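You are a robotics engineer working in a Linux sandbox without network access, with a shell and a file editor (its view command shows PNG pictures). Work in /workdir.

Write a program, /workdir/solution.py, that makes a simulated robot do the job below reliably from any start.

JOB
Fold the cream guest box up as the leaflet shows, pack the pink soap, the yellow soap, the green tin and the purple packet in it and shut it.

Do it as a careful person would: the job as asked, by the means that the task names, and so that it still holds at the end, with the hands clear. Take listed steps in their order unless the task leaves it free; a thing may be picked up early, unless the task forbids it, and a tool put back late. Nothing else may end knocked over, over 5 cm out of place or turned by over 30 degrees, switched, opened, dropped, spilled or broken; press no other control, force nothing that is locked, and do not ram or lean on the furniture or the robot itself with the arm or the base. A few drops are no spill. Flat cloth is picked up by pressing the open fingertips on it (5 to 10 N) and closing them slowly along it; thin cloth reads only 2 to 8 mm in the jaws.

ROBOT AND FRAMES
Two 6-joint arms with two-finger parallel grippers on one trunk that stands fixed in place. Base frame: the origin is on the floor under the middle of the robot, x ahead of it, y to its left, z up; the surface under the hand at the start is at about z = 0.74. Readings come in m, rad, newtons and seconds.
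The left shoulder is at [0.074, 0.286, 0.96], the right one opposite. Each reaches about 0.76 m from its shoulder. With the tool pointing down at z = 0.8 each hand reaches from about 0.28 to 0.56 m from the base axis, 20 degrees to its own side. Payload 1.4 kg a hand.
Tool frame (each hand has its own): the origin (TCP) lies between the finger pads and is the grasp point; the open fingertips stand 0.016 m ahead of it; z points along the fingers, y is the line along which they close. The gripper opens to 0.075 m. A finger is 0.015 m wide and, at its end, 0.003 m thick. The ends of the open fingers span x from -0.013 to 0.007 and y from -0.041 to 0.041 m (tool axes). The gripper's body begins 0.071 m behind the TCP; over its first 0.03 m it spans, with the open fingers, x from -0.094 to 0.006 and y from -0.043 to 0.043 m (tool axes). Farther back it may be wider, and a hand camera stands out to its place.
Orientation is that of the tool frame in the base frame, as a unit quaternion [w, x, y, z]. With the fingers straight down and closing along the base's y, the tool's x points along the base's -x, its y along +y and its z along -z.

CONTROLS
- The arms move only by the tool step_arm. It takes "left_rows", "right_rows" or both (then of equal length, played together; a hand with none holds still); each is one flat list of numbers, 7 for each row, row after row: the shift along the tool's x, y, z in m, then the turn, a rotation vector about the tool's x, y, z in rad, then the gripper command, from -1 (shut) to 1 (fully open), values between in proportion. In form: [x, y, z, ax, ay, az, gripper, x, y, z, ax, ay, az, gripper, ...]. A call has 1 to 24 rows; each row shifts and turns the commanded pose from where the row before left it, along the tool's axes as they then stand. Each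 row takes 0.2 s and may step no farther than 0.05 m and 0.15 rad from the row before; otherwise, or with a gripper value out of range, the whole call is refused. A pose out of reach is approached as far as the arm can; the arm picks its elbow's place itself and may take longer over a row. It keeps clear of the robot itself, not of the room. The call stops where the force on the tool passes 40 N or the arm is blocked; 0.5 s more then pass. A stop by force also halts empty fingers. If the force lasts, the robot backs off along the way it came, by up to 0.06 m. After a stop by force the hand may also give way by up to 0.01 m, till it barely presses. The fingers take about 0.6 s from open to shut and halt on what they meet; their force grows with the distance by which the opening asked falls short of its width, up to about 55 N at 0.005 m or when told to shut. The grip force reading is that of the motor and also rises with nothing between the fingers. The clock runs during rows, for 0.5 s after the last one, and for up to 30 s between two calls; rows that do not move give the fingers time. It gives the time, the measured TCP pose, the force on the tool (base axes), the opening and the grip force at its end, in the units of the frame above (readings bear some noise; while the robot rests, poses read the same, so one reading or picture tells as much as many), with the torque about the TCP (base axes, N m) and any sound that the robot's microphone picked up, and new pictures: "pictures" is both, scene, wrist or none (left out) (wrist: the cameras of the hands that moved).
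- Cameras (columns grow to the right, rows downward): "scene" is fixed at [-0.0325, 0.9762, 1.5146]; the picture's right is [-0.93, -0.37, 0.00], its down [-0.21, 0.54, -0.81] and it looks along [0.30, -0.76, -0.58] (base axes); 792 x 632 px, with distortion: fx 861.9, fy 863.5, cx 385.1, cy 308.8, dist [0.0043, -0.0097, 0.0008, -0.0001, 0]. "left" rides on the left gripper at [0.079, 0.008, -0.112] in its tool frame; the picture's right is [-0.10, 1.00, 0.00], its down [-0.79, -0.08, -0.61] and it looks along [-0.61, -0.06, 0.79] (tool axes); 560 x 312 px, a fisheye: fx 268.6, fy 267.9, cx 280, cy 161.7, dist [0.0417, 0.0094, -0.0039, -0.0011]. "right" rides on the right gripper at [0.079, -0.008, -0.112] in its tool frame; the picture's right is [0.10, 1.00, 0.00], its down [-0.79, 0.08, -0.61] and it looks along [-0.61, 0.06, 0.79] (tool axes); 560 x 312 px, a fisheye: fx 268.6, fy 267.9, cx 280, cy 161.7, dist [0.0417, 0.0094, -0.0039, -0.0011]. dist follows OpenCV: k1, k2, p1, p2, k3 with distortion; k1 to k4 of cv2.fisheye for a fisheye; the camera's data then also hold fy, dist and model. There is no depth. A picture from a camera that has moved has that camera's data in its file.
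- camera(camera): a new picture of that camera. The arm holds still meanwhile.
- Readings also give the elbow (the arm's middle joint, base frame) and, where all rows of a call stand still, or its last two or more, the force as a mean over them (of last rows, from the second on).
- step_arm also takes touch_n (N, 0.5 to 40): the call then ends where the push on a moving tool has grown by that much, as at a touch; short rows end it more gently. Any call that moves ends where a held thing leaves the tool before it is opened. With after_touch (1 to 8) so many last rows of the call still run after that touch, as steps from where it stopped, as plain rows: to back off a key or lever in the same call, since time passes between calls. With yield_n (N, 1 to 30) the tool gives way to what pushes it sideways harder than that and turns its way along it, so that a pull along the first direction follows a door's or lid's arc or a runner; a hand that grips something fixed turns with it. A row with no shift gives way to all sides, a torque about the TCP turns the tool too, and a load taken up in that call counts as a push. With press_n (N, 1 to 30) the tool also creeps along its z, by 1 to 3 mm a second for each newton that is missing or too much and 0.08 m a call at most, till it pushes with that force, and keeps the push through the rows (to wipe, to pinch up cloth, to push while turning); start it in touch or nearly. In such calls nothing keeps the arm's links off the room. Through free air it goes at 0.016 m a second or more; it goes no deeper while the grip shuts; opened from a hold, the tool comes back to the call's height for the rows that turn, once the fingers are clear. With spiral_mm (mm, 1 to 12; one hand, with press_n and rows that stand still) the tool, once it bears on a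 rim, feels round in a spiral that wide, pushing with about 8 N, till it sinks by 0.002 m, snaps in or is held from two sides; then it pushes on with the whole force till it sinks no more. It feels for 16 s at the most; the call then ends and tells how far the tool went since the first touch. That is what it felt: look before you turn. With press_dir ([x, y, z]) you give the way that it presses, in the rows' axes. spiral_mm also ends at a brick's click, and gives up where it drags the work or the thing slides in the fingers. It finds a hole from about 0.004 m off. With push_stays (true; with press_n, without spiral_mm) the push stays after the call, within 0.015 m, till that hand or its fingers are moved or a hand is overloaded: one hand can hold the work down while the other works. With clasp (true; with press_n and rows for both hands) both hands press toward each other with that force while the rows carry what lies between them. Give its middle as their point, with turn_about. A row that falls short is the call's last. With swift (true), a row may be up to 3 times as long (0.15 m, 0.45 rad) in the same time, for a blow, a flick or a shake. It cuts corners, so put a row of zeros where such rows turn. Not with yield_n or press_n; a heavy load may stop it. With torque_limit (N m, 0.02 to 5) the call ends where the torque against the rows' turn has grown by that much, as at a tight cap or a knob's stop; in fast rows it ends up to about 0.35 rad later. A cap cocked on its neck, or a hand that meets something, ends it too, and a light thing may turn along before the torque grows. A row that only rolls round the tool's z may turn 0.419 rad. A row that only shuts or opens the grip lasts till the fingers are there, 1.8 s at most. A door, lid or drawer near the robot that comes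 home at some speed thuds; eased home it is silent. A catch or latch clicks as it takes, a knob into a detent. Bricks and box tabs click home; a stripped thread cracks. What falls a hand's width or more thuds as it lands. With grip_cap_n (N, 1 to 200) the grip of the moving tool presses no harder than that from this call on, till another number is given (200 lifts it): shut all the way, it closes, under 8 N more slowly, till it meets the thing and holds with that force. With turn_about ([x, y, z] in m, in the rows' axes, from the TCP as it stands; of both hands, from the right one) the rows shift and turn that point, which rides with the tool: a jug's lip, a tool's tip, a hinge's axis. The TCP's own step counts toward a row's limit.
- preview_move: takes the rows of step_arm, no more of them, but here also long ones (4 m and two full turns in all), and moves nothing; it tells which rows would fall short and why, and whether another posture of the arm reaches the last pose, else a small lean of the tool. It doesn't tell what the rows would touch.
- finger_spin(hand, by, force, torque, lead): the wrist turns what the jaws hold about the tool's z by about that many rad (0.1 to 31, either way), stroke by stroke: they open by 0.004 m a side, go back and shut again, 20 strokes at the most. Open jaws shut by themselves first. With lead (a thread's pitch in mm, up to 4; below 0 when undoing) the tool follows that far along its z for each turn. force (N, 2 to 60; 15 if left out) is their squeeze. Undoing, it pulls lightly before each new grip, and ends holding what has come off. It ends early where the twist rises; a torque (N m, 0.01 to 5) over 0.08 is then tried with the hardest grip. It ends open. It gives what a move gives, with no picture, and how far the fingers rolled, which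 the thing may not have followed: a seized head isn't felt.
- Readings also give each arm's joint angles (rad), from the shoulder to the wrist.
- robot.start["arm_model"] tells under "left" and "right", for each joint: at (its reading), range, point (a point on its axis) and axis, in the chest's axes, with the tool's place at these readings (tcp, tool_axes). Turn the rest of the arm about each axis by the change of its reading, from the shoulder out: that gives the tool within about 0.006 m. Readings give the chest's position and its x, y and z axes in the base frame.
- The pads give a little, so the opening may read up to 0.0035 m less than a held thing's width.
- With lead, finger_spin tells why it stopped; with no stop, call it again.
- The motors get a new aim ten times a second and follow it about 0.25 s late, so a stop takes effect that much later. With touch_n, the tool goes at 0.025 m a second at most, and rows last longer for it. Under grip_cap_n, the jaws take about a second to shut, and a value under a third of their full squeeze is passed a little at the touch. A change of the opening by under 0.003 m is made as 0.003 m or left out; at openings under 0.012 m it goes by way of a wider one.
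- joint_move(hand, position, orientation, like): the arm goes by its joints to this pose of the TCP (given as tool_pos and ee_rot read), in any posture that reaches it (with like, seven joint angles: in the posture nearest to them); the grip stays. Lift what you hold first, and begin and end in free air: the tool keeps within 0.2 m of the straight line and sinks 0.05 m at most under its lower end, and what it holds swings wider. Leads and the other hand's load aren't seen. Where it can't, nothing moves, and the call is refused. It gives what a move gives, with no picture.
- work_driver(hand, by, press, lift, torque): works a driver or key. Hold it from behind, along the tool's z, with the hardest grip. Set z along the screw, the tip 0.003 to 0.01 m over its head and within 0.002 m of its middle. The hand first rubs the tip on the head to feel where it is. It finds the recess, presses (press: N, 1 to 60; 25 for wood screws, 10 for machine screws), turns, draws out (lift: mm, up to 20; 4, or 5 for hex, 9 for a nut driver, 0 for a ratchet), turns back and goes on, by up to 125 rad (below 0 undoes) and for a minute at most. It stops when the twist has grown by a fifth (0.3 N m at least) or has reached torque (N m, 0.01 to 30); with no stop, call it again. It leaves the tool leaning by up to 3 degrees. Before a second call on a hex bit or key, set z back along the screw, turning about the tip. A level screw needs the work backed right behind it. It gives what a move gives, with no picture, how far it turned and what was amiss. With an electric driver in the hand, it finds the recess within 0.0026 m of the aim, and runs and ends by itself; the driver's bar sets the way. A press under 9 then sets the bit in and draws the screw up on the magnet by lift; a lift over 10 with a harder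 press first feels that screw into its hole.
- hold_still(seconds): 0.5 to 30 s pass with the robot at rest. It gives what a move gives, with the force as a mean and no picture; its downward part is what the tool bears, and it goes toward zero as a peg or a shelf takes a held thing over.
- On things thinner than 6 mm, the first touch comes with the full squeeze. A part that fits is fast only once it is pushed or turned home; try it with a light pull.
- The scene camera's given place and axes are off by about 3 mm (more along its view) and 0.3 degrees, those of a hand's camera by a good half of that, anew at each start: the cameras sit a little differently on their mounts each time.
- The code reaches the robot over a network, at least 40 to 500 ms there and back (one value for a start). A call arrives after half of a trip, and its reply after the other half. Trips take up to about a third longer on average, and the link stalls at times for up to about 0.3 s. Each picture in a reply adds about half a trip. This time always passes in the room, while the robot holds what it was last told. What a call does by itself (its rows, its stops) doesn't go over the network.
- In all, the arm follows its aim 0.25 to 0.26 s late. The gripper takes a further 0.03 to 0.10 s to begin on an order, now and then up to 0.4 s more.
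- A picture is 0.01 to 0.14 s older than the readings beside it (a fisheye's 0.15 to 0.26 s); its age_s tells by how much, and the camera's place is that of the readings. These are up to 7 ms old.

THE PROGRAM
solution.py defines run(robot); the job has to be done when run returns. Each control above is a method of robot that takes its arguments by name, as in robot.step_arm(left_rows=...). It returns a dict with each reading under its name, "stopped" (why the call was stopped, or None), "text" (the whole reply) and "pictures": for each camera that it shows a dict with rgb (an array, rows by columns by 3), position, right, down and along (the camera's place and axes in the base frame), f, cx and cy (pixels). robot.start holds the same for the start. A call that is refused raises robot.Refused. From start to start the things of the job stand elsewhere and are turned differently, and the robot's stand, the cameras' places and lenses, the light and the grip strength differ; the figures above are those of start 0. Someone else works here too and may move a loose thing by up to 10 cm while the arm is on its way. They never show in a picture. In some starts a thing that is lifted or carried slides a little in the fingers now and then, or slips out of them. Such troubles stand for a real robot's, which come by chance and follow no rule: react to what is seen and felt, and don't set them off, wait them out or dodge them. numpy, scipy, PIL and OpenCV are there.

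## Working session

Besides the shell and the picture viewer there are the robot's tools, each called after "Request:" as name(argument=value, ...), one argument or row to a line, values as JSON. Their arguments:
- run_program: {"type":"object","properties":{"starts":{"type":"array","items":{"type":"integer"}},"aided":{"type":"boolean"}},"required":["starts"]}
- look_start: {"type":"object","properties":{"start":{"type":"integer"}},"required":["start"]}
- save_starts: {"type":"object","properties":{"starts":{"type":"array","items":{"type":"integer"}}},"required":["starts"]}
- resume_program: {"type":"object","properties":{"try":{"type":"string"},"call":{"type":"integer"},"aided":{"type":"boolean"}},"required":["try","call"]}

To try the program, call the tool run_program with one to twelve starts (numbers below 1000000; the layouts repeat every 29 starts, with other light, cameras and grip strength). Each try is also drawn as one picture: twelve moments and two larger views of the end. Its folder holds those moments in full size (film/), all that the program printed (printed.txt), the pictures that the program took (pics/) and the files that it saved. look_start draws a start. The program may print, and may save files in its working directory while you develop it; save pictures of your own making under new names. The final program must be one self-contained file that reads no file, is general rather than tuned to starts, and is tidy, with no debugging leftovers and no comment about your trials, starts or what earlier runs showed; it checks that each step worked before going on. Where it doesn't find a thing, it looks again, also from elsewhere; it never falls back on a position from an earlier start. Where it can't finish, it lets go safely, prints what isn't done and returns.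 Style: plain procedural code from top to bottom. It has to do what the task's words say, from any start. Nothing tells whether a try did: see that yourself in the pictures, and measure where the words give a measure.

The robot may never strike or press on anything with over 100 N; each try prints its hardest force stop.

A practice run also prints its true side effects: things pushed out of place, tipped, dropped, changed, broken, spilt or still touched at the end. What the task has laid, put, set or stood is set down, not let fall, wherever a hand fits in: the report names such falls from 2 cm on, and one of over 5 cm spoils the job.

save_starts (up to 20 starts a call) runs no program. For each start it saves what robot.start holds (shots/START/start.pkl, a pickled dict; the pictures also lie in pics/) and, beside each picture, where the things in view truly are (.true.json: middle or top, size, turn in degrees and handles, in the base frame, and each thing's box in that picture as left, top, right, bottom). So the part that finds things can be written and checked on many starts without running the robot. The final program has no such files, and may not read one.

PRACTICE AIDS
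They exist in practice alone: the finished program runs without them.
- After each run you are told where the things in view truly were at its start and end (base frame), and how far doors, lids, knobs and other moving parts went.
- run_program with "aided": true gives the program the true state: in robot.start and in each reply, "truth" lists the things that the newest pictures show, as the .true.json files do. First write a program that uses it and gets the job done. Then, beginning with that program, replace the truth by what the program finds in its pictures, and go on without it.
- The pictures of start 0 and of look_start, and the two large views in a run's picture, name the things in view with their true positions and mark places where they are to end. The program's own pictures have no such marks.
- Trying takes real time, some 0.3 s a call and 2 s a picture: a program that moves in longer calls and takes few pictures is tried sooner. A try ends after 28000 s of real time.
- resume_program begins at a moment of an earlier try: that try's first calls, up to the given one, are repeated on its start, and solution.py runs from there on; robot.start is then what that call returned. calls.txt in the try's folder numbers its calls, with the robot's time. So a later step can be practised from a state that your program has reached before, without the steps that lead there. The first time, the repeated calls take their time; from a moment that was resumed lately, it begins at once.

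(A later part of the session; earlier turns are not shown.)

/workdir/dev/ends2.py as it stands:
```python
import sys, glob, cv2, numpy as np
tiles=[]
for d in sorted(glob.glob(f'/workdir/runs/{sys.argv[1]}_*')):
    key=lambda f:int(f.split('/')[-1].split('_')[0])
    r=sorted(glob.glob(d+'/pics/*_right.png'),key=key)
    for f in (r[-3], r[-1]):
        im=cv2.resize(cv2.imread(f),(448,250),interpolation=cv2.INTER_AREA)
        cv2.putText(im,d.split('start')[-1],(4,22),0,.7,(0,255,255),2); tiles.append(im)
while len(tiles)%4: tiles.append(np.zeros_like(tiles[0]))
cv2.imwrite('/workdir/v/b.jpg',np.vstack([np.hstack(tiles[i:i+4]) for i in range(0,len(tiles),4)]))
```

View /workdir/v/b.jpg

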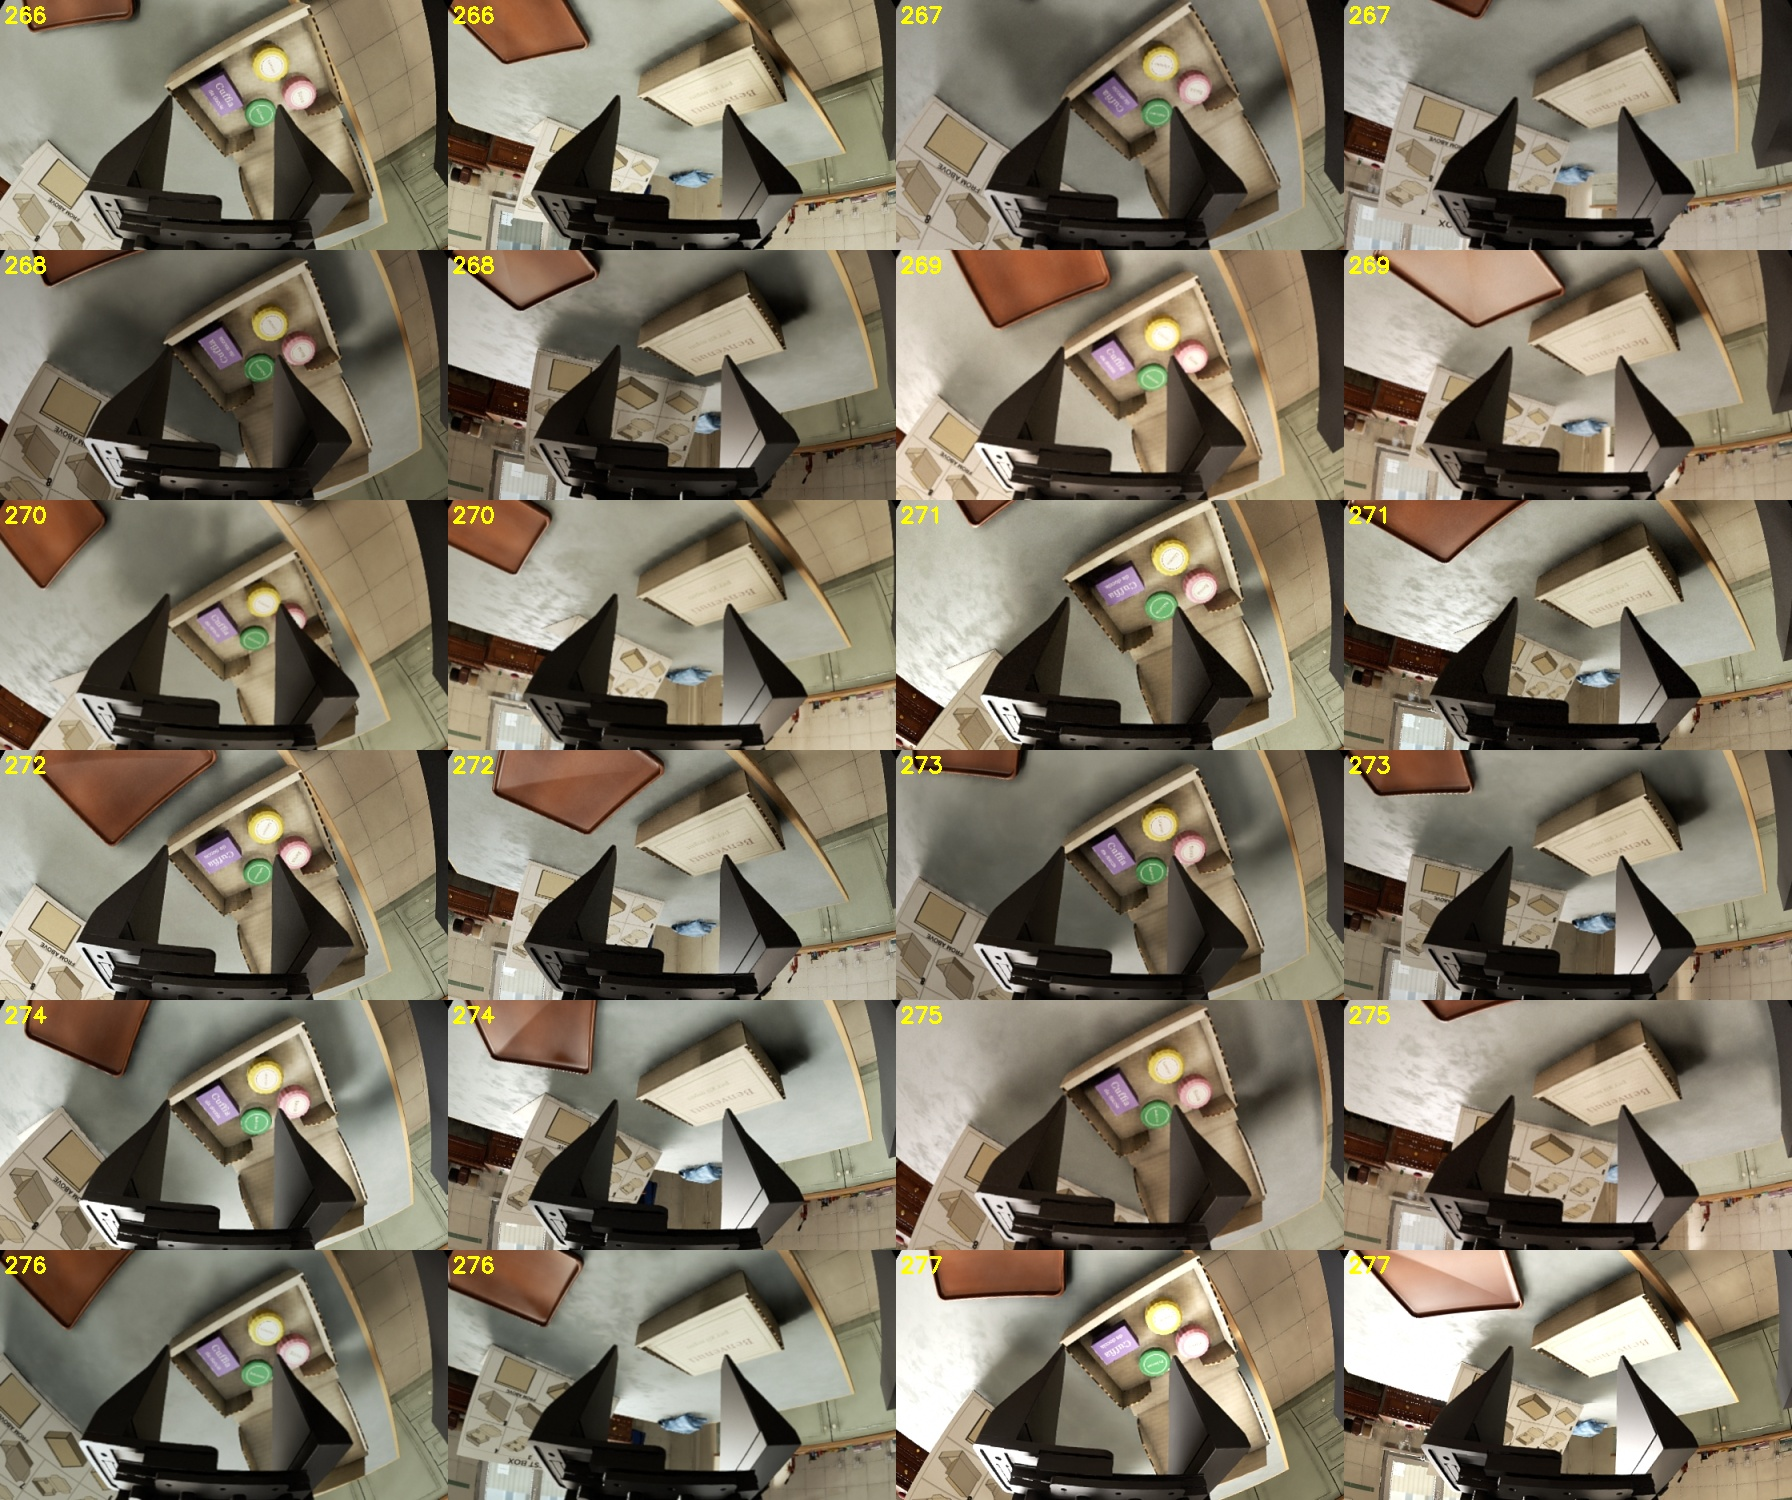

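Request:
run_program(
  starts=[278,279,280,281,282,283,284,285,286],
)

```text
start 278: the program ran to its end; ended at 1443 s after 782 calls; force stops 0; side effects: none; picture: runs/101_start278/film.png
truly, at the start (base frame, m): cream guest box middle [0.329, 0.206, 0.741], turned -15.0 degrees; pink soap middle [0.459, -0.147, 0.756], turned 139.0 degrees; cream guest box inside top [0.33, 0.208, 0.743], turned -15.0 degrees; yellow soap middle [0.395, -0.092, 0.756], turned 139.0 degrees; green tin middle [0.409, -0.204, 0.755], turned 139.0 degrees; purple packet middle [0.345, -0.15, 0.756], turned 139.0 degrees; cream guest box front wall middle [0.308, 0.123, 0.741], turned to -0.0 degrees (shut 90.0, open 0.0); cream guest box wall top middle [0.302, 0.101, 0.741], turned to -0.0 degrees (shut 90.0, open 0.0); cream guest box inner wall middle [0.296, 0.079, 0.741], turned to 0.0 degrees (shut 90.0, open 0.0); cream guest box left front ear middle [0.205, 0.148, 0.741], turned to -0.0 degrees (shut 90.0, open 0.0); cream guest box right front ear middle [0.41, 0.095, 0.741], turned to -0.0 degrees (shut 90.0, open 0.0); cream guest box left side middle [0.227, 0.233, 0.741], turned to 0.0 degrees (shut 90.0, open 0.0); cream guest box right side middle [0.432, 0.18, 0.741], turned to 0.0 degrees (shut 90.0, open 0.0); cream guest box back wall middle [0.351, 0.29, 0.741], turned to -0.0 degrees (shut 90.0, open 0.0); cream guest box left back ear middle [0.248, 0.316, 0.741], turned to 0.0 degrees (shut 90.0, open 0.0); damp guest towel middle [0.352, -0.622, 0.775], its own corners [[0.444, -0.591, 0.763], [0.344, -0.536, 0.763], [0.194, -0.714, 0.763], [0.449, -0.728, 0.764]], 49% lying open
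truly, at the end (base frame, m): cream guest box middle [0.357, 0.08, 0.741], turned -7.0 degrees; cream guest box inside top [0.358, 0.082, 0.743], turned -7.0 degrees; cherry wood tray middle [0.402, -0.148, 0.746], turned 139.0 degrees; cream guest box wall top middle [0.349, 0.017, 0.78], turned to 95.0 degrees (shut 90.0, open 0.0); cream guest box front wall middle [0.349, 0.014, 0.761], turned to 89.3 degrees (shut 90.0, open 0.0); cream guest box left back ear middle [0.302, 0.152, 0.761], turned to 89.3 degrees (shut 90.0, open 0.0); cream guest box inner wall middle [0.35, 0.021, 0.761], turned to 84.0 degrees (shut 90.0, open 0.0); cream guest box left front ear middle [0.287, 0.026, 0.761], turned to 89.5 degrees (shut 90.0, open 0.0); cream guest box back wall middle [0.366, 0.147, 0.761], turned to 87.0 degrees (shut 90.0, open 0.0); guest box leaflet middle [0.609, 0.284, 0.873], turned -98.0 degrees; cream guest box left lid wing middle [0.277, 0.096, 0.763], turned to 92.3 degrees (shut 90.0, open 0.0); cream guest box left side middle [0.272, 0.092, 0.761], turned to 89.9 degrees (shut 90.0, open 0.0); cream guest box lid middle [0.358, 0.087, 0.777], turned to 96.1 degrees (shut 90.0, open 0.0); cream guest box right side middle [0.443, 0.069, 0.761], turned to 89.7 degrees (shut 90.0, open 0.0); damp guest towel middle [0.352, -0.622, 0.775], its own corners [[0.444, -0.591, 0.763], [0.344, -0.536, 0.763], [0.194, -0.714, 0.763], [0.449, -0.728, 0.764]], 49% lying open
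truly, parts that move: cream guest box front wall turns from 90 (shut) to 0 (open) degrees: -0 at the start, -1.6 to 90 on the way, 89.3 at the end; cream guest box wall top turns from 90 (shut) to 0 (open) degrees: -0 at the start, -0.1 to 97.5 on the way, 95 at the end; cream guest box inner wall turns from 90 (shut) to 0 (open) degrees: 0 at the start, -4.4 to 110.7 on the way, 84 at the end; cream guest box left front ear turns from 90 (shut) to 0 (open) degrees: -0 at the start, -23.5 to 146.5 on the way, 89.5 at the end; cream guest box right front ear turns from 90 (shut) to 0 (open) degrees: -0 at the start, -26.7 to 147 on the way, 89.5 at the end; cream guest box left side turns from 90 (shut) to 0 (open) degrees: 0 at the start, 0 to 146.3 on the way, 89.9 at the end; cream guest box right side turns from 90 (shut) to 0 (open) degrees: 0 at the start, 0 to 147.4 on the way, 89.7 at the end; cream guest box back wall turns from 90 (shut) to 0 (open) degrees: -0 at the start, -0.2 to 90.7 on the way, 87 at the end
turn_up was stopped: the left side is not between the fingers
the box is folded, packed and shut

start 279: the program ran to its end; ended at 1351 s after 725 calls; force stops 0; side effects: none; picture: runs/101_start279/film.png
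truly, at the start (base frame, m): cream guest box middle [0.404, 0.163, 0.741], turned -18.0 degrees; pink soap middle [0.381, -0.235, 0.756], turned 46.0 degrees; cream guest box inside top [0.405, 0.165, 0.743], turned -18.0 degrees; yellow soap middle [0.439, -0.175, 0.756], turned 46.0 degrees; green tin middle [0.326, -0.183, 0.755], turned 46.0 degrees; purple packet middle [0.384, -0.122, 0.756], turned 46.0 degrees; damp guest towel middle [0.402, -0.622, 0.775], its own corners [[0.493, -0.591, 0.763], [0.394, -0.536, 0.763], [0.244, -0.714, 0.763], [0.499, -0.728, 0.764]], 49% lying open; cream guest box left front ear middle [0.277, 0.113, 0.741], turned to -0.0 degrees (shut 90.0, open 0.0); cream guest box left side middle [0.303, 0.196, 0.741], turned to 0.0 degrees (shut 90.0, open 0.0); cream guest box front wall middle [0.378, 0.081, 0.741], turned to -0.0 degrees (shut 90.0, open 0.0); cream guest box wall top middle [0.371, 0.059, 0.741], turned to -0.0 degrees (shut 90.0, open 0.0); cream guest box inner wall middle [0.364, 0.038, 0.741], turned to 0.0 degrees (shut 90.0, open 0.0); cream guest box left back ear middle [0.33, 0.277, 0.741], turned to 0.0 degrees (shut 90.0, open 0.0); cream guest box back wall middle [0.431, 0.245, 0.741], turned to -0.0 degrees (shut 90.0, open 0.0); cream guest box right front ear middle [0.478, 0.047, 0.741], turned to -0.0 degrees (shut 90.0, open 0.0); cream guest box right side middle [0.505, 0.13, 0.741], turned to 0.0 degrees (shut 90.0, open 0.0)
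truly, at the end (base frame, m): cream guest box middle [0.374, 0.087, 0.741], turned -6.0 degrees; cream guest box inside top [0.374, 0.089, 0.743], turned -6.0 degrees; cherry wood tray middle [0.383, -0.179, 0.746], turned 46.0 degrees; cream guest box back wall middle [0.381, 0.155, 0.761], turned to 87.0 degrees (shut 90.0, open 0.0); cream guest box wall top middle [0.367, 0.024, 0.78], turned to 95.0 degrees (shut 90.0, open 0.0); cream guest box front wall middle [0.367, 0.021, 0.761], turned to 89.3 degrees (shut 90.0, open 0.0); cream guest box left front ear middle [0.305, 0.031, 0.761], turned to 89.5 degrees (shut 90.0, open 0.0); cream guest box inner wall middle [0.367, 0.028, 0.761], turned to 84.0 degrees (shut 90.0, open 0.0); cream guest box left lid wing middle [0.294, 0.102, 0.763], turned to 91.8 degrees (shut 90.0, open 0.0); cream guest box left side middle [0.288, 0.097, 0.761], turned to 90.3 degrees (shut 90.0, open 0.0); cream guest box lid middle [0.375, 0.094, 0.777], turned to 96.1 degrees (shut 90.0, open 0.0); damp guest towel middle [0.402, -0.622, 0.775], its own corners [[0.493, -0.591, 0.763], [0.394, -0.536, 0.763], [0.244, -0.714, 0.763], [0.499, -0.728, 0.764]], 49% lying open; cream guest box right lid wing middle [0.456, 0.084, 0.763], turned to 92.3 degrees (shut 90.0, open 0.0); cream guest box right side middle [0.46, 0.078, 0.761], turned to 89.7 degrees (shut 90.0, open 0.0); muddy handkerchief middle [0.047, -0.582, 0.761], its own corners [[0.167, -0.502, 0.761], [-0.026, -0.462, 0.761], [-0.067, -0.657, 0.761], [0.126, -0.697, 0.761]], 100% lying open
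truly, parts that move: cream guest box left front ear turns from 90 (shut) to 0 (open) degrees: -0 at the start, -6.8 to 146.8 on the way, 89.5 at the end; cream guest box left side turns from 90 (shut) to 0 (open) degrees: 0 at the start, 0 to 139.4 on the way, 90.3 at the end; cream guest box front wall turns from 90 (shut) to 0 (open) degrees: -0 at the start, -2.7 to 89.9 on the way, 89.3 at the end; cream guest box wall top turns from 90 (shut) to 0 (open) degrees: -0 at the start, -0.1 to 98.2 on the way, 95 at the end; cream guest box inner wall turns from 90 (shut) to 0 (open) degrees: 0 at the start, -3.5 to 109.8 on the way, 84 at the end; cream guest box left back ear turns from 90 (shut) to 0 (open) degrees: 0 at the start, -7.1 to 146.6 on the way, 89.3 at the end; cream guest box back wall turns from 90 (shut) to 0 (open) degrees: -0 at the start, -0.2 to 90.7 on the way, 87 at the end; cream guest box right front ear turns from 90 (shut) to 0 (open) degrees: -0 at the start, -27.8 to 146.7 on the way, 89.5 at the end
pack was stopped: the purple packet has been moved
the box is folded, packed and shut

start 280: the program ran to its end; ended at 1324 s after 753 calls; force stops 0; side effects: none; picture: runs/101_start280/film.png
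truly, at the start (base frame, m): cream guest box middle [0.505, 0.178, 0.741], turned -4.0 degrees; pink soap middle [0.417, -0.152, 0.756], turned 69.0 degrees; cream guest box inside top [0.505, 0.179, 0.743], turned -4.0 degrees; yellow soap middle [0.446, -0.073, 0.756], turned 69.0 degrees; green tin middle [0.346, -0.125, 0.755], turned 69.0 degrees; purple packet middle [0.375, -0.046, 0.756], turned 69.0 degrees; cherry wood tray middle [0.396, -0.099, 0.746], turned 69.0 degrees; cream guest box left front ear middle [0.393, 0.098, 0.741], turned to -0.0 degrees (shut 90.0, open 0.0); cream guest box left side middle [0.399, 0.185, 0.741], turned to 0.0 degrees (shut 90.0, open 0.0); cream guest box left back ear middle [0.405, 0.27, 0.741], turned to 0.0 degrees (shut 90.0, open 0.0); cream guest box inner wall middle [0.495, 0.046, 0.741], turned to 0.0 degrees (shut 90.0, open 0.0); cream guest box front wall middle [0.499, 0.092, 0.741], turned to -0.0 degrees (shut 90.0, open 0.0); cream guest box wall top middle [0.497, 0.069, 0.741], turned to -0.0 degrees (shut 90.0, open 0.0); cream guest box back wall middle [0.511, 0.264, 0.741], turned to -0.0 degrees (shut 90.0, open 0.0); cream guest box left lid wing middle [0.42, 0.354, 0.741], turned to 0.0 degrees (shut 90.0, open 0.0); cream guest box lid middle [0.516, 0.345, 0.741], turned to 0.0 degrees (shut 90.0, open 0.0)
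truly, at the end (base frame, m): cream guest box middle [0.364, 0.136, 0.741], turned -1.0 degrees; cream guest box inside top [0.364, 0.137, 0.743], turned -1.0 degrees; cherry wood tray middle [0.396, -0.099, 0.746], turned 69.0 degrees; cream guest box back wall middle [0.366, 0.203, 0.761], turned to 87.0 degrees (shut 90.0, open 0.0); cream guest box left lid wing middle [0.283, 0.143, 0.763], turned to 92.6 degrees (shut 90.0, open 0.0); cream guest box lid middle [0.364, 0.143, 0.777], turned to 96.1 degrees (shut 90.0, open 0.0); cream guest box left side middle [0.278, 0.138, 0.761], turned to 89.9 degrees (shut 90.0, open 0.0); cream guest box right lid wing middle [0.446, 0.139, 0.763], turned to 90.8 degrees (shut 90.0, open 0.0); cream guest box wall top middle [0.362, 0.072, 0.78], turned to 95.0 degrees (shut 90.0, open 0.0); cream guest box left front ear middle [0.3, 0.074, 0.761], turned to 89.5 degrees (shut 90.0, open 0.0); cream guest box front wall middle [0.362, 0.069, 0.761], turned to 89.3 degrees (shut 90.0, open 0.0); cream guest box right side middle [0.451, 0.133, 0.761], turned to 89.8 degrees (shut 90.0, open 0.0); cream guest box inner wall middle [0.363, 0.076, 0.761], turned to 84.0 degrees (shut 90.0, open 0.0); muddy handkerchief middle [0.148, -0.582, 0.761], its own corners [[0.267, -0.502, 0.761], [0.074, -0.462, 0.761], [0.033, -0.657, 0.761], [0.226, -0.696, 0.761]], 100% lying open; damp guest towel middle [0.502, -0.621, 0.775], its own corners [[0.594, -0.591, 0.763], [0.494, -0.536, 0.763], [0.344, -0.714, 0.763], [0.599, -0.728, 0.764]], 49% lying open
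truly, parts that move: cream guest box left front ear turns from 90 (shut) to 0 (open) degrees: -0 at the start, -11 to 146 on the way, 89.5 at the end; cream guest box left side turns from 90 (shut) to 0 (open) degrees: 0 at the start, 0 to 141.4 on the way, 89.9 at the end; cream guest box left back ear turns from 90 (shut) to 0 (open) degrees: 0 at the start, -11.3 to 147.3 on the way, 89.3 at the end; cream guest box inner wall turns from 90 (shut) to 0 (open) degrees: 0 at the start, -1.8 to 108.1 on the way, 84 at the end; cream guest box front wall turns from 90 (shut) to 0 (open) degrees: -0 at the start, -3.5 to 89.7 on the way, 89.3 at the end; cream guest box wall top turns from 90 (shut) to 0 (open) degrees: -0 at the start, -0.1 to 97.7 on the way, 95 at the end; cream guest box back wall turns from 90 (shut) to 0 (open) degrees: -0 at the start, -0.2 to 90.7 on the way, 87 at the end; cream guest box left lid wing turns from 90 (shut) to 0 (open) degrees: 0 at the start, 0 to 156 on the way, 92.6 at the end
the box is folded, packed and shut

start 281: the program ran to its end; ended at 1264 s after 733 calls; force stops 0; side effects: none; picture: runs/101_start281/film.png
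truly, at the start (base frame, m): cream guest box middle [0.445, 0.122, 0.741], turned 7.0 degrees; pink soap middle [0.429, -0.233, 0.756], turned -56.0 degrees; cream guest box inside top [0.445, 0.124, 0.743], turned 7.0 degrees; yellow soap middle [0.476, -0.303, 0.756], turned -56.0 degrees; green tin middle [0.492, -0.191, 0.755], turned -56.0 degrees; purple packet middle [0.539, -0.261, 0.756], turned -56.0 degrees; cream guest box left front ear middle [0.35, 0.023, 0.741], turned to -0.0 degrees (shut 90.0, open 0.0); cream guest box left side middle [0.339, 0.11, 0.741], turned to 0.0 degrees (shut 90.0, open 0.0); cherry wood tray middle [0.484, -0.247, 0.746], turned -56.0 degrees; cream guest box left back ear middle [0.329, 0.195, 0.741], turned to 0.0 degrees (shut 90.0, open 0.0); cream guest box front wall middle [0.455, 0.037, 0.741], turned to -0.0 degrees (shut 90.0, open 0.0); cream guest box wall top middle [0.458, 0.014, 0.741], turned to -0.0 degrees (shut 90.0, open 0.0); cream guest box inner wall middle [0.46, -0.008, 0.741], turned to 0.0 degrees (shut 90.0, open 0.0); cream guest box back wall middle [0.434, 0.208, 0.741], turned to -0.0 degrees (shut 90.0, open 0.0); cream guest box left lid wing middle [0.329, 0.279, 0.741], turned to 0.0 degrees (shut 90.0, open 0.0); cream guest box lid middle [0.425, 0.288, 0.741], turned to 0.0 degrees (shut 90.0, open 0.0)
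truly, at the end (base frame, m): cream guest box middle [0.383, 0.08, 0.741], turned -8.0 degrees; cream guest box inside top [0.383, 0.081, 0.743], turned -8.0 degrees; cherry wood tray middle [0.484, -0.247, 0.746], turned -56.0 degrees; cream guest box wall top middle [0.374, 0.017, 0.78], turned to 95.0 degrees (shut 90.0, open 0.0); cream guest box front wall middle [0.374, 0.013, 0.761], turned to 89.3 degrees (shut 90.0, open 0.0); cream guest box left front ear middle [0.313, 0.026, 0.761], turned to 89.5 degrees (shut 90.0, open 0.0); cream guest box inner wall middle [0.375, 0.021, 0.761], turned to 84.0 degrees (shut 90.0, open 0.0); cream guest box back wall middle [0.393, 0.147, 0.761], turned to 87.0 degrees (shut 90.0, open 0.0); cream guest box left lid wing middle [0.303, 0.096, 0.763], turned to 92.2 degrees (shut 90.0, open 0.0); cream guest box lid middle [0.384, 0.087, 0.777], turned to 96.1 degrees (shut 90.0, open 0.0); cream guest box left side middle [0.298, 0.092, 0.761], turned to 90.2 degrees (shut 90.0, open 0.0); cream guest box right side middle [0.469, 0.067, 0.761], turned to 89.7 degrees (shut 90.0, open 0.0)
truly, parts that move: cream guest box left front ear turns from 90 (shut) to 0 (open) degrees: -0 at the start, -12.6 to 146.4 on the way, 89.5 at the end; cream guest box left side turns from 90 (shut) to 0 (open) degrees: 0 at the start, 0 to 142.2 on the way, 90.2 at the end; cream guest box left back ear turns from 90 (shut) to 0 (open) degrees: 0 at the start, -13 to 147 on the way, 89.3 at the end; cream guest box front wall turns from 90 (shut) to 0 (open) degrees: -0 at the start, -1.4 to 90 on the way, 89.3 at the end; cream guest box wall top turns from 90 (shut) to 0 (open) degrees: -0 at the start, -0.1 to 98.1 on the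 way, 95 at the end; cream guest box inner wall turns from 90 (shut) to 0 (open) degrees: 0 at the start, -0.3 to 110.5 on the way, 84 at the end; cream guest box back wall turns from 90 (shut) to 0 (open) degrees: -0 at the start, -0.3 to 90.7 on the way, 87 at the end; cream guest box left lid wing turns from 90 (shut) to 0 (open) degrees: 0 at the start, 0 to 155.4 on the way, 92.2 at the end
the box is folded, packed and shut

start 282: the program ran to its end; ended at 1587 s after 714 calls; force stops 0; side effects: none; picture: runs/101_start282/film.png
truly, at the start (base frame, m): cream guest box middle [0.429, 0.128, 0.741], turned 27.0 degrees; pink soap middle [0.489, -0.225, 0.756], turned 141.0 degrees; cream guest box inside top [0.428, 0.129, 0.743], turned 27.0 degrees; yellow soap middle [0.424, -0.173, 0.756], turned 141.0 degrees; green tin middle [0.442, -0.285, 0.755], turned 141.0 degrees; purple packet middle [0.376, -0.232, 0.756], turned 141.0 degrees; cream guest box left side middle [0.334, 0.079, 0.741], turned to 0.0 degrees (shut 90.0, open 0.0); cream guest box left back ear middle [0.296, 0.156, 0.741], turned to 0.0 degrees (shut 90.0, open 0.0); cream guest box left front ear middle [0.374, 0.002, 0.741], turned to -0.0 degrees (shut 90.0, open 0.0); cream guest box left lid wing middle [0.266, 0.235, 0.741], turned to 0.0 degrees (shut 90.0, open 0.0); cream guest box back wall middle [0.389, 0.205, 0.741], turned to -0.0 degrees (shut 90.0, open 0.0); cherry wood tray middle [0.433, -0.229, 0.746], turned 141.0 degrees; cream guest box front wall middle [0.468, 0.051, 0.741], turned to -0.0 degrees (shut 90.0, open 0.0); cream guest box wall top middle [0.478, 0.031, 0.741], turned to -0.0 degrees (shut 90.0, open 0.0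); cream guest box inner wall middle [0.489, 0.011, 0.741], turned to 0.0 degrees (shut 90.0, open 0.0); cream guest box lid middle [0.352, 0.277, 0.741], turned to 0.0 degrees (shut 90.0, open 0.0)
truly, at the end (base frame, m): cream guest box middle [0.376, 0.081, 0.741], turned -9.0 degrees; cream guest box inside top [0.377, 0.083, 0.743], turned -9.0 degrees; cherry wood tray middle [0.433, -0.229, 0.746], turned 141.0 degrees; cream guest box wall top middle [0.366, 0.018, 0.78], turned to 94.9 degrees (shut 90.0, open 0.0); cream guest box left back ear middle [0.323, 0.154, 0.761], turned to 89.3 degrees (shut 90.0, open 0.0); cream guest box front wall middle [0.365, 0.015, 0.761], turned to 89.3 degrees (shut 90.0, open 0.0); cream guest box left front ear middle [0.304, 0.029, 0.761], turned to 89.5 degrees (shut 90.0, open 0.0); cream guest box inner wall middle [0.367, 0.022, 0.761], turned to 84.0 degrees (shut 90.0, open 0.0); cream guest box back wall middle [0.387, 0.148, 0.761], turned to 87.0 degrees (shut 90.0, open 0.0); cream guest box left lid wing middle [0.297, 0.1, 0.763], turned to 92.0 degrees (shut 90.0, open 0.0); cream guest box left side middle [0.291, 0.095, 0.761], turned to 90.0 degrees (shut 90.0, open 0.0); cream guest box lid middle [0.377, 0.088, 0.777], turned to 96.1 degrees (shut 90.0, open 0.0); cream guest box right side middle [0.462, 0.067, 0.761], turned to 89.7 degrees (shut 90.0, open 0.0)
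truly, parts that move: cream guest box left side turns from 90 (shut) to 0 (open) degrees: 0 at the start, 0 to 142.7 on the way, 90 at the end; cream guest box left back ear turns from 90 (shut) to 0 (open) degrees: 0 at the start, -14 to 146.7 on the way, 89.3 at the end; cream guest box left front ear turns from 90 (shut) to 0 (open) degrees: -0 at the start, -13.7 to 147 on the way, 89.5 at the end; cream guest box left lid wing turns from 90 (shut) to 0 (open) degrees: 0 at the start, 0 to 155.4 on the way, 92 at the end; cream guest box back wall turns from 90 (shut) to 0 (open) degrees: -0 at the start, -0.2 to 90.7 on the way, 87 at the end; cream guest box front wall turns from 90 (shut) to 0 (open) degrees: -0 at the start, -1.5 to 90.2 on the way, 89.3 at the end; cream guest box wall top turns from 90 (shut) to 0 (open) degrees: -0 at the start, -0.1 to 98.3 on the way, 94.9 at the end; cream guest box inner wall turns from 90 (shut) to 0 (open) degrees: 0 at the start, -0.1 to 110.3 on the way, 84 at the end
pack was stopped: the purple packet has been moved
the box is folded, packed and shut

start 283: the program ran to its end; ended at 1385 s after 768 calls; force stops 0; side effects: none; picture: runs/101_start283/film.png
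truly, at the start (base frame, m): cream guest box middle [0.539, 0.201, 0.741], turned 34.0 degrees; pink soap middle [0.568, -0.05, 0.756], turned -154.0 degrees; cream guest box inside top [0.538, 0.203, 0.743], turned 34.0 degrees; yellow soap middle [0.493, -0.087, 0.756], turned -154.0 degrees; green tin middle [0.602, -0.119, 0.755], turned -154.0 degrees; purple packet middle [0.526, -0.155, 0.756], turned -154.0 degrees; cream guest box left back ear middle [0.403, 0.212, 0.741], turned to 0.0 degrees (shut 90.0, open 0.0); cream guest box left side middle [0.451, 0.141, 0.741], turned to 0.0 degrees (shut 90.0, open 0.0); cream guest box left lid wing middle [0.363, 0.287, 0.741], turned to 0.0 degrees (shut 90.0, open 0.0); damp guest towel middle [0.502, -0.622, 0.775], its own corners [[0.593, -0.591, 0.763], [0.494, -0.536, 0.763], [0.344, -0.714, 0.763], [0.599, -0.728, 0.764]], 49% lying open; cream guest box back wall middle [0.49, 0.273, 0.741], turned to -0.0 degrees (shut 90.0, open 0.0); cream guest box left front ear middle [0.501, 0.069, 0.741], turned to -0.0 degrees (shut 90.0, open 0.0); muddy handkerchief middle [0.147, -0.582, 0.761], its own corners [[0.267, -0.502, 0.761], [0.074, -0.462, 0.761], [0.033, -0.657, 0.761], [0.226, -0.697, 0.761]], 100% lying open; cream guest box lid middle [0.444, 0.339, 0.741], turned to 0.0 degrees (shut 90.0, open 0.0); cream guest box front wall middle [0.587, 0.13, 0.741], turned to -0.0 degrees (shut 90.0, open 0.0); cream guest box lid flap middle [0.401, 0.403, 0.741], turned to 0.0 degrees (shut 90.0, open 0.0)
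truly, at the end (base frame, m): cream guest box middle [0.379, 0.091, 0.741], turned -1.0 degrees; cream guest box inside top [0.379, 0.092, 0.743], turned -1.0 degrees; cream guest box wall top middle [0.378, 0.027, 0.78], turned to 95.0 degrees (shut 90.0, open 0.0); cream guest box left front ear middle [0.315, 0.029, 0.761], turned to 89.5 degrees (shut 90.0, open 0.0); cream guest box front wall middle [0.378, 0.024, 0.761], turned to 89.3 degrees (shut 90.0, open 0.0); cream guest box inner wall middle [0.378, 0.031, 0.761], turned to 84.0 degrees (shut 90.0, open 0.0); cherry wood tray middle [0.547, -0.103, 0.746], turned -154.0 degrees; cream guest box back wall middle [0.38, 0.158, 0.761], turned to 87.0 degrees (shut 90.0, open 0.0); cream guest box left side middle [0.293, 0.092, 0.761], turned to 89.9 degrees (shut 90.0, open 0.0); cream guest box left lid wing middle [0.298, 0.098, 0.763], turned to 91.4 degrees (shut 90.0, open 0.0); cream guest box lid middle [0.379, 0.098, 0.777], turned to 96.1 degrees (shut 90.0, open 0.0); muddy handkerchief middle [0.147, -0.582, 0.761], its own corners [[0.267, -0.502, 0.761], [0.074, -0.462, 0.761], [0.033, -0.657, 0.761], [0.226, -0.697, 0.761]], 100% lying open; cream guest box right side middle [0.466, 0.089, 0.761], turned to 89.7 degrees (shut 90.0, open 0.0)
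truly, parts that move: cream guest box left back ear turns from 90 (shut) to 0 (open) degrees: 0 at the start, -7.9 to 146.9 on the way, 89.3 at the end; cream guest box left side turns from 90 (shut) to 0 (open) degrees: 0 at the start, 0 to 139.8 on the way, 89.9 at the end; cream guest box left lid wing turns from 90 (shut) to 0 (open) degrees: 0 at the start, 0 to 154.1 on the way, 91.4 at the end; cream guest box back wall turns from 90 (shut) to 0 (open) degrees: -0 at the start, -0.2 to 90.7 on the way, 87 at the end; cream guest box left front ear turns from 90 (shut) to 0 (open) degrees: -0 at the start, -7.6 to 146.7 on the way, 89.5 at the end; cream guest box lid turns from 90 (shut) to 0 (open) degrees: 0 at the start, 0 to 96.1 on the way, 96.1 at the end; cream guest box front wall turns from 90 (shut) to 0 (open) degrees: -0 at the start, -1.4 to 90.8 on the way, 89.3 at the end; cream guest box lid flap turns from 90 (shut) to 0 (open) degrees: 0 at the start, -18.7 to 103 on the way, 83.2 at the end
the box is folded, packed and shut

start 284: the program ran to its end; ended at 1316 s after 716 calls; force stops 0; side effects: none; picture: runs/101_start284/film.png
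truly, at the start (base frame, m): cream guest box middle [0.406, 0.219, 0.741], turned -28.0 degrees; pink soap middle [0.348, -0.244, 0.756], turned 89.0 degrees; cream guest box inside top [0.407, 0.221, 0.743], turned -28.0 degrees; yellow soap middle [0.349, -0.16, 0.756], turned 89.0 degrees; green tin middle [0.272, -0.243, 0.755], turned 89.0 degrees; purple packet middle [0.273, -0.159, 0.756], turned 89.0 degrees; cherry wood tray middle [0.31, -0.201, 0.746], turned 89.0 degrees; cream guest box inner wall middle [0.344, 0.103, 0.741], turned to 0.0 degrees (shut 90.0, open 0.0); cream guest box wall top middle [0.355, 0.123, 0.741], turned to -0.0 degrees (shut 90.0, open 0.0); cream guest box front wall middle [0.365, 0.143, 0.741], turned to -0.0 degrees (shut 90.0, open 0.0); cream guest box left front ear middle [0.271, 0.192, 0.741], turned to -0.0 degrees (shut 90.0, open 0.0); cream guest box left side middle [0.312, 0.269, 0.741], turned to 0.0 degrees (shut 90.0, open 0.0); cream guest box right front ear middle [0.458, 0.092, 0.741], turned to -0.0 degrees (shut 90.0, open 0.0); cream guest box right side middle [0.5, 0.169, 0.741], turned to 0.0 degrees (shut 90.0, open 0.0); cream guest box back wall middle [0.446, 0.295, 0.741], turned to -0.0 degrees (shut 90.0, open 0.0); cream guest box left back ear middle [0.353, 0.344, 0.741], turned to 0.0 degrees (shut 90.0, open 0.0)
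truly, at the end (base frame, m): cream guest box middle [0.376, 0.087, 0.741], turned -7.0 degrees; cream guest box inside top [0.376, 0.088, 0.743], turned -7.0 degrees; cherry wood tray middle [0.31, -0.201, 0.746], turned 89.0 degrees; cream guest box left back ear middle [0.32, 0.158, 0.761], turned to 89.3 degrees (shut 90.0, open 0.0); cream guest box wall top middle [0.368, 0.024, 0.78], turned to 95.0 degrees (shut 90.0, open 0.0); cream guest box front wall middle [0.368, 0.02, 0.761], turned to 89.3 degrees (shut 90.0, open 0.0); cream guest box left front ear middle [0.307, 0.031, 0.761], turned to 89.5 degrees (shut 90.0, open 0.0); cream guest box back wall middle [0.384, 0.154, 0.761], turned to 87.0 degrees (shut 90.0, open 0.0); cream guest box inner wall middle [0.369, 0.027, 0.761], turned to 84.0 degrees (shut 90.0, open 0.0); cream guest box left lid wing middle [0.296, 0.102, 0.763], turned to 91.9 degrees (shut 90.0, open 0.0); cream guest box left side middle [0.29, 0.097, 0.761], turned to 89.8 degrees (shut 90.0, open 0.0); cream guest box lid middle [0.377, 0.094, 0.777], turned to 96.1 degrees (shut 90.0, open 0.0); cream guest box right side middle [0.462, 0.076, 0.761], turned to 89.8 degrees (shut 90.0, open 0.0); damp guest towel middle [0.402, -0.622, 0.775], its own corners [[0.493, -0.591, 0.763], [0.394, -0.536, 0.763], [0.244, -0.714, 0.763], [0.499, -0.728, 0.764]], 49% lying open
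truly, parts that move: cream guest box inner wall turns from 90 (shut) to 0 (open) degrees: 0 at the start, -0.1 to 110.8 on the way, 84 at the end; cream guest box wall top turns from 90 (shut) to 0 (open) degrees: -0 at the start, -0.1 to 98.2 on the way, 95 at the end; cream guest box front wall turns from 90 (shut) to 0 (open) degrees: -0 at the start, -1.8 to 90 on the way, 89.3 at the end; cream guest box left front ear turns from 90 (shut) to 0 (open) degrees: -0 at the start, -12.3 to 146.8 on the way, 89.5 at the end; cream guest box left side turns from 90 (shut) to 0 (open) degrees: 0 at the start, 0 to 142 on the way, 89.8 at the end; cream guest box right front ear turns from 90 (shut) to 0 (open) degrees: -0 at the start, -21.5 to 146.9 on the way, 89.5 at the end; cream guest box right side turns from 90 (shut) to 0 (open) degrees: 0 at the start, 0 to 145.5 on the way, 89.8 at the end; cream guest box back wall turns from 90 (shut) to 0 (open) degrees: -0 at the start, -0.2 to 90.7 on the way, 87 at the end
pack was stopped: the pink soap has been moved
the box is folded, packed and shut

start 285: the program ran to its end; ended at 1250 s after 712 calls; force stops 0; side effects: none; picture: runs/101_start285/film.png
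truly, at the start (base frame, m): cream guest box middle [0.401, 0.2, 0.741], turned 27.0 degrees; pink soap middle [0.499, -0.138, 0.756], turned 137.0 degrees; cream guest box inside top [0.4, 0.202, 0.743], turned 27.0 degrees; yellow soap middle [0.437, -0.081, 0.756], turned 137.0 degrees; green tin middle [0.447, -0.193, 0.755], turned 137.0 degrees; purple packet middle [0.385, -0.136, 0.756], turned 137.0 degrees; damp guest towel middle [0.402, -0.622, 0.775], its own corners [[0.493, -0.591, 0.763], [0.394, -0.536, 0.763], [0.244, -0.714, 0.763], [0.499, -0.728, 0.764]], 49% lying open; cream guest box left side middle [0.306, 0.152, 0.741], turned to 0.0 degrees (shut 90.0, open 0.0); cream guest box left front ear middle [0.347, 0.074, 0.741], turned to -0.0 degrees (shut 90.0, open 0.0); cream guest box front wall middle [0.44, 0.124, 0.741], turned to -0.0 degrees (shut 90.0, open 0.0); cream guest box left back ear middle [0.268, 0.228, 0.741], turned to 0.0 degrees (shut 90.0, open 0.0); cream guest box back wall middle [0.361, 0.277, 0.741], turned to -0.0 degrees (shut 90.0, open 0.0); cream guest box wall top middle [0.451, 0.103, 0.741], turned to -0.0 degrees (shut 90.0, open 0.0); cream guest box inner wall middle [0.461, 0.083, 0.741], turned to 0.0 degrees (shut 90.0, open 0.0); cream guest box right side middle [0.495, 0.249, 0.741], turned to 0.0 degrees (shut 90.0, open 0.0); cream guest box right front ear middle [0.535, 0.171, 0.741], turned to -0.0 degrees (shut 90.0, open 0.0)
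truly, at the end (base frame, m): cream guest box middle [0.378, 0.109, 0.741], turned -7.0 degrees; cream guest box inside top [0.378, 0.111, 0.743], turned -7.0 degrees; cherry wood tray middle [0.442, -0.137, 0.746], turned 137.0 degrees; cream guest box left back ear middle [0.322, 0.179, 0.761], turned to 89.3 degrees (shut 90.0, open 0.0); cream guest box back wall middle [0.386, 0.176, 0.761], turned to 87.0 degrees (shut 90.0, open 0.0); cream guest box wall top middle [0.371, 0.046, 0.78], turned to 94.9 degrees (shut 90.0, open 0.0); cream guest box left lid wing middle [0.298, 0.124, 0.763], turned to 92.1 degrees (shut 90.0, open 0.0); cream guest box left side middle [0.292, 0.119, 0.761], turned to 89.8 degrees (shut 90.0, open 0.0); cream guest box front wall middle [0.37, 0.043, 0.761], turned to 89.3 degrees (shut 90.0, open 0.0); cream guest box left front ear middle [0.309, 0.053, 0.761], turned to 89.5 degrees (shut 90.0, open 0.0); cream guest box lid middle [0.379, 0.116, 0.777], turned to 96.1 degrees (shut 90.0, open 0.0); cream guest box inner wall middle [0.371, 0.05, 0.761], turned to 84.0 degrees (shut 90.0, open 0.0); damp guest towel middle [0.402, -0.622, 0.775], its own corners [[0.493, -0.591, 0.763], [0.394, -0.536, 0.763], [0.244, -0.714, 0.763], [0.499, -0.728, 0.764]], 49% lying open; cream guest box right side middle [0.464, 0.099, 0.761], turned to 89.7 degrees (shut 90.0, open 0.0); muddy handkerchief middle [0.047, -0.582, 0.761], its own corners [[0.167, -0.502, 0.761], [-0.026, -0.462, 0.761], [-0.067, -0.657, 0.761], [0.126, -0.697, 0.761]], 100% lying open
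truly, parts that move: cream guest box left side turns from 90 (shut) to 0 (open) degrees: 0 at the start, 0 to 143 on the way, 89.8 at the end; cream guest box left front ear turns from 90 (shut) to 0 (open) degrees: -0 at the start, -14.4 to 147.8 on the way, 89.5 at the end; cream guest box front wall turns from 90 (shut) to 0 (open) degrees: -0 at the start, -2 to 90.7 on the way, 89.3 at the end; cream guest box left back ear turns from 90 (shut) to 0 (open) degrees: 0 at the start, -14.7 to 146.7 on the way, 89.3 at the end; cream guest box back wall turns from 90 (shut) to 0 (open) degrees: -0 at the start, -0.2 to 90.7 on the way, 87 at the end; cream guest box wall top turns from 90 (shut) to 0 (open) degrees: -0 at the start, -0.2 to 98.5 on the way, 94.9 at the end; cream guest box inner wall turns from 90 (shut) to 0 (open) degrees: 0 at the start, -1.9 to 110.3 on the way, 84 at the end; cream guest box right side turns from 90 (shut) to 0 (open) degrees: 0 at the start, 0 to 145.9 on the way, 89.7 at the end
the box is folded, packed and shut

start 286: the program ran to its end; ended at 1423 s after 799 calls; force stops 0; side effects: none; picture: runs/101_start286/film.png
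truly, at the start (base frame, m): cream guest box middle [0.477, 0.159, 0.741], turned -62.0 degrees; pink soap middle [0.549, -0.231, 0.756], turned 69.0 degrees; cream guest box inside top [0.479, 0.16, 0.743], turned -62.0 degrees; yellow soap middle [0.58, -0.152, 0.756], turned 69.0 degrees; green tin middle [0.478, -0.203, 0.755], turned 69.0 degrees; purple packet middle [0.509, -0.125, 0.756], turned 69.0 degrees; cream guest box inner wall middle [0.361, 0.096, 0.741], turned to 0.0 degrees (shut 90.0, open 0.0); cream guest box wall top middle [0.381, 0.107, 0.741], turned to -0.0 degrees (shut 90.0, open 0.0); cream guest box left front ear middle [0.35, 0.21, 0.741], turned to -0.0 degrees (shut 90.0, open 0.0); cream guest box front wall middle [0.401, 0.118, 0.741], turned to -0.0 degrees (shut 90.0, open 0.0); cream guest box left side middle [0.427, 0.252, 0.741], turned to 0.0 degrees (shut 90.0, open 0.0); cream guest box right front ear middle [0.451, 0.024, 0.741], turned to -0.0 degrees (shut 90.0, open 0.0); muddy handkerchief middle [0.147, -0.632, 0.761], its own corners [[0.267, -0.552, 0.761], [0.074, -0.512, 0.761], [0.033, -0.707, 0.761], [0.226, -0.747, 0.761]], 100% lying open; cream guest box right side middle [0.528, 0.065, 0.741], turned to 0.0 degrees (shut 90.0, open 0.0); cream guest box left back ear middle [0.502, 0.292, 0.741], turned to 0.0 degrees (shut 90.0, open 0.0); cream guest box back wall middle [0.553, 0.2, 0.741], turned to -0.0 degrees (shut 90.0, open 0.0)
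truly, at the end (base frame, m): cream guest box middle [0.385, 0.086, 0.741], turned -4.0 degrees; cream guest box inside top [0.385, 0.088, 0.743], turned -4.0 degrees; cherry wood tray middle [0.529, -0.178, 0.746], turned 69.0 degrees; cream guest box back wall middle [0.389, 0.153, 0.761], turned to 87.0 degrees (shut 90.0, open 0.0); cream guest box wall top middle [0.38, 0.023, 0.78], turned to 95.0 degrees (shut 90.0, open 0.0); cream guest box left front ear middle [0.318, 0.027, 0.761], turned to 89.5 degrees (shut 90.0, open 0.0); cream guest box front wall middle [0.38, 0.019, 0.761], turned to 89.3 degrees (shut 90.0, open 0.0); cream guest box inner wall middle [0.381, 0.026, 0.761], turned to 84.0 degrees (shut 90.0, open 0.0); cream guest box left lid wing middle [0.303, 0.097, 0.763], turned to 91.0 degrees (shut 90.0, open 0.0); cream guest box left side middle [0.298, 0.092, 0.761], turned to 89.7 degrees (shut 90.0, open 0.0); cream guest box lid middle [0.385, 0.093, 0.777], turned to 96.1 degrees (shut 90.0, open 0.0); cream guest box right side middle [0.471, 0.08, 0.761], turned to 89.7 degrees (shut 90.0, open 0.0); muddy handkerchief middle [0.147, -0.632, 0.761], its own corners [[0.267, -0.552, 0.761], [0.074, -0.512, 0.761], [0.033, -0.707, 0.761], [0.226, -0.747, 0.761]], 100% lying open
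truly, parts that move: cream guest box inner wall turns from 90 (shut) to 0 (open) degrees: 0 at the start, 0 to 109.8 on the way, 84 at the end; cream guest box wall top turns from 90 (shut) to 0 (open) degrees: -0 at the start, -0.1 to 97.3 on the way, 95 at the end; cream guest box left front ear turns from 90 (shut) to 0 (open) degrees: -0 at the start, -9.1 to 148.7 on the way, 89.5 at the end; cream guest box front wall turns from 90 (shut) to 0 (open) degrees: -0 at the start, -4 to 89.9 on the way, 89.3 at the end; cream guest box left side turns from 90 (shut) to 0 (open) degrees: 0 at the start, 0 to 140.5 on the way, 89.7 at the end; cream guest box right front ear turns from 90 (shut) to 0 (open) degrees: -0 at the start, -21.1 to 146.7 on the way, 89.5 at the end; cream guest box right side turns from 90 (shut) to 0 (open) degrees: 0 at the start, 0 to 145.4 on the way, 89.7 at the end; cream guest box left back ear turns from 90 (shut) to 0 (open) degrees: 0 at the start, -9.5 to 145.9 on the way, 89.3 at the end
turn_up was stopped: the right side is not between the fingers
turn_up was stopped: the right side is not between the fingers
the box is folded, packed and shut
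```

```bash
cd /workdir && python3 dev/ends2.py 101
```

```text
(no output)
```

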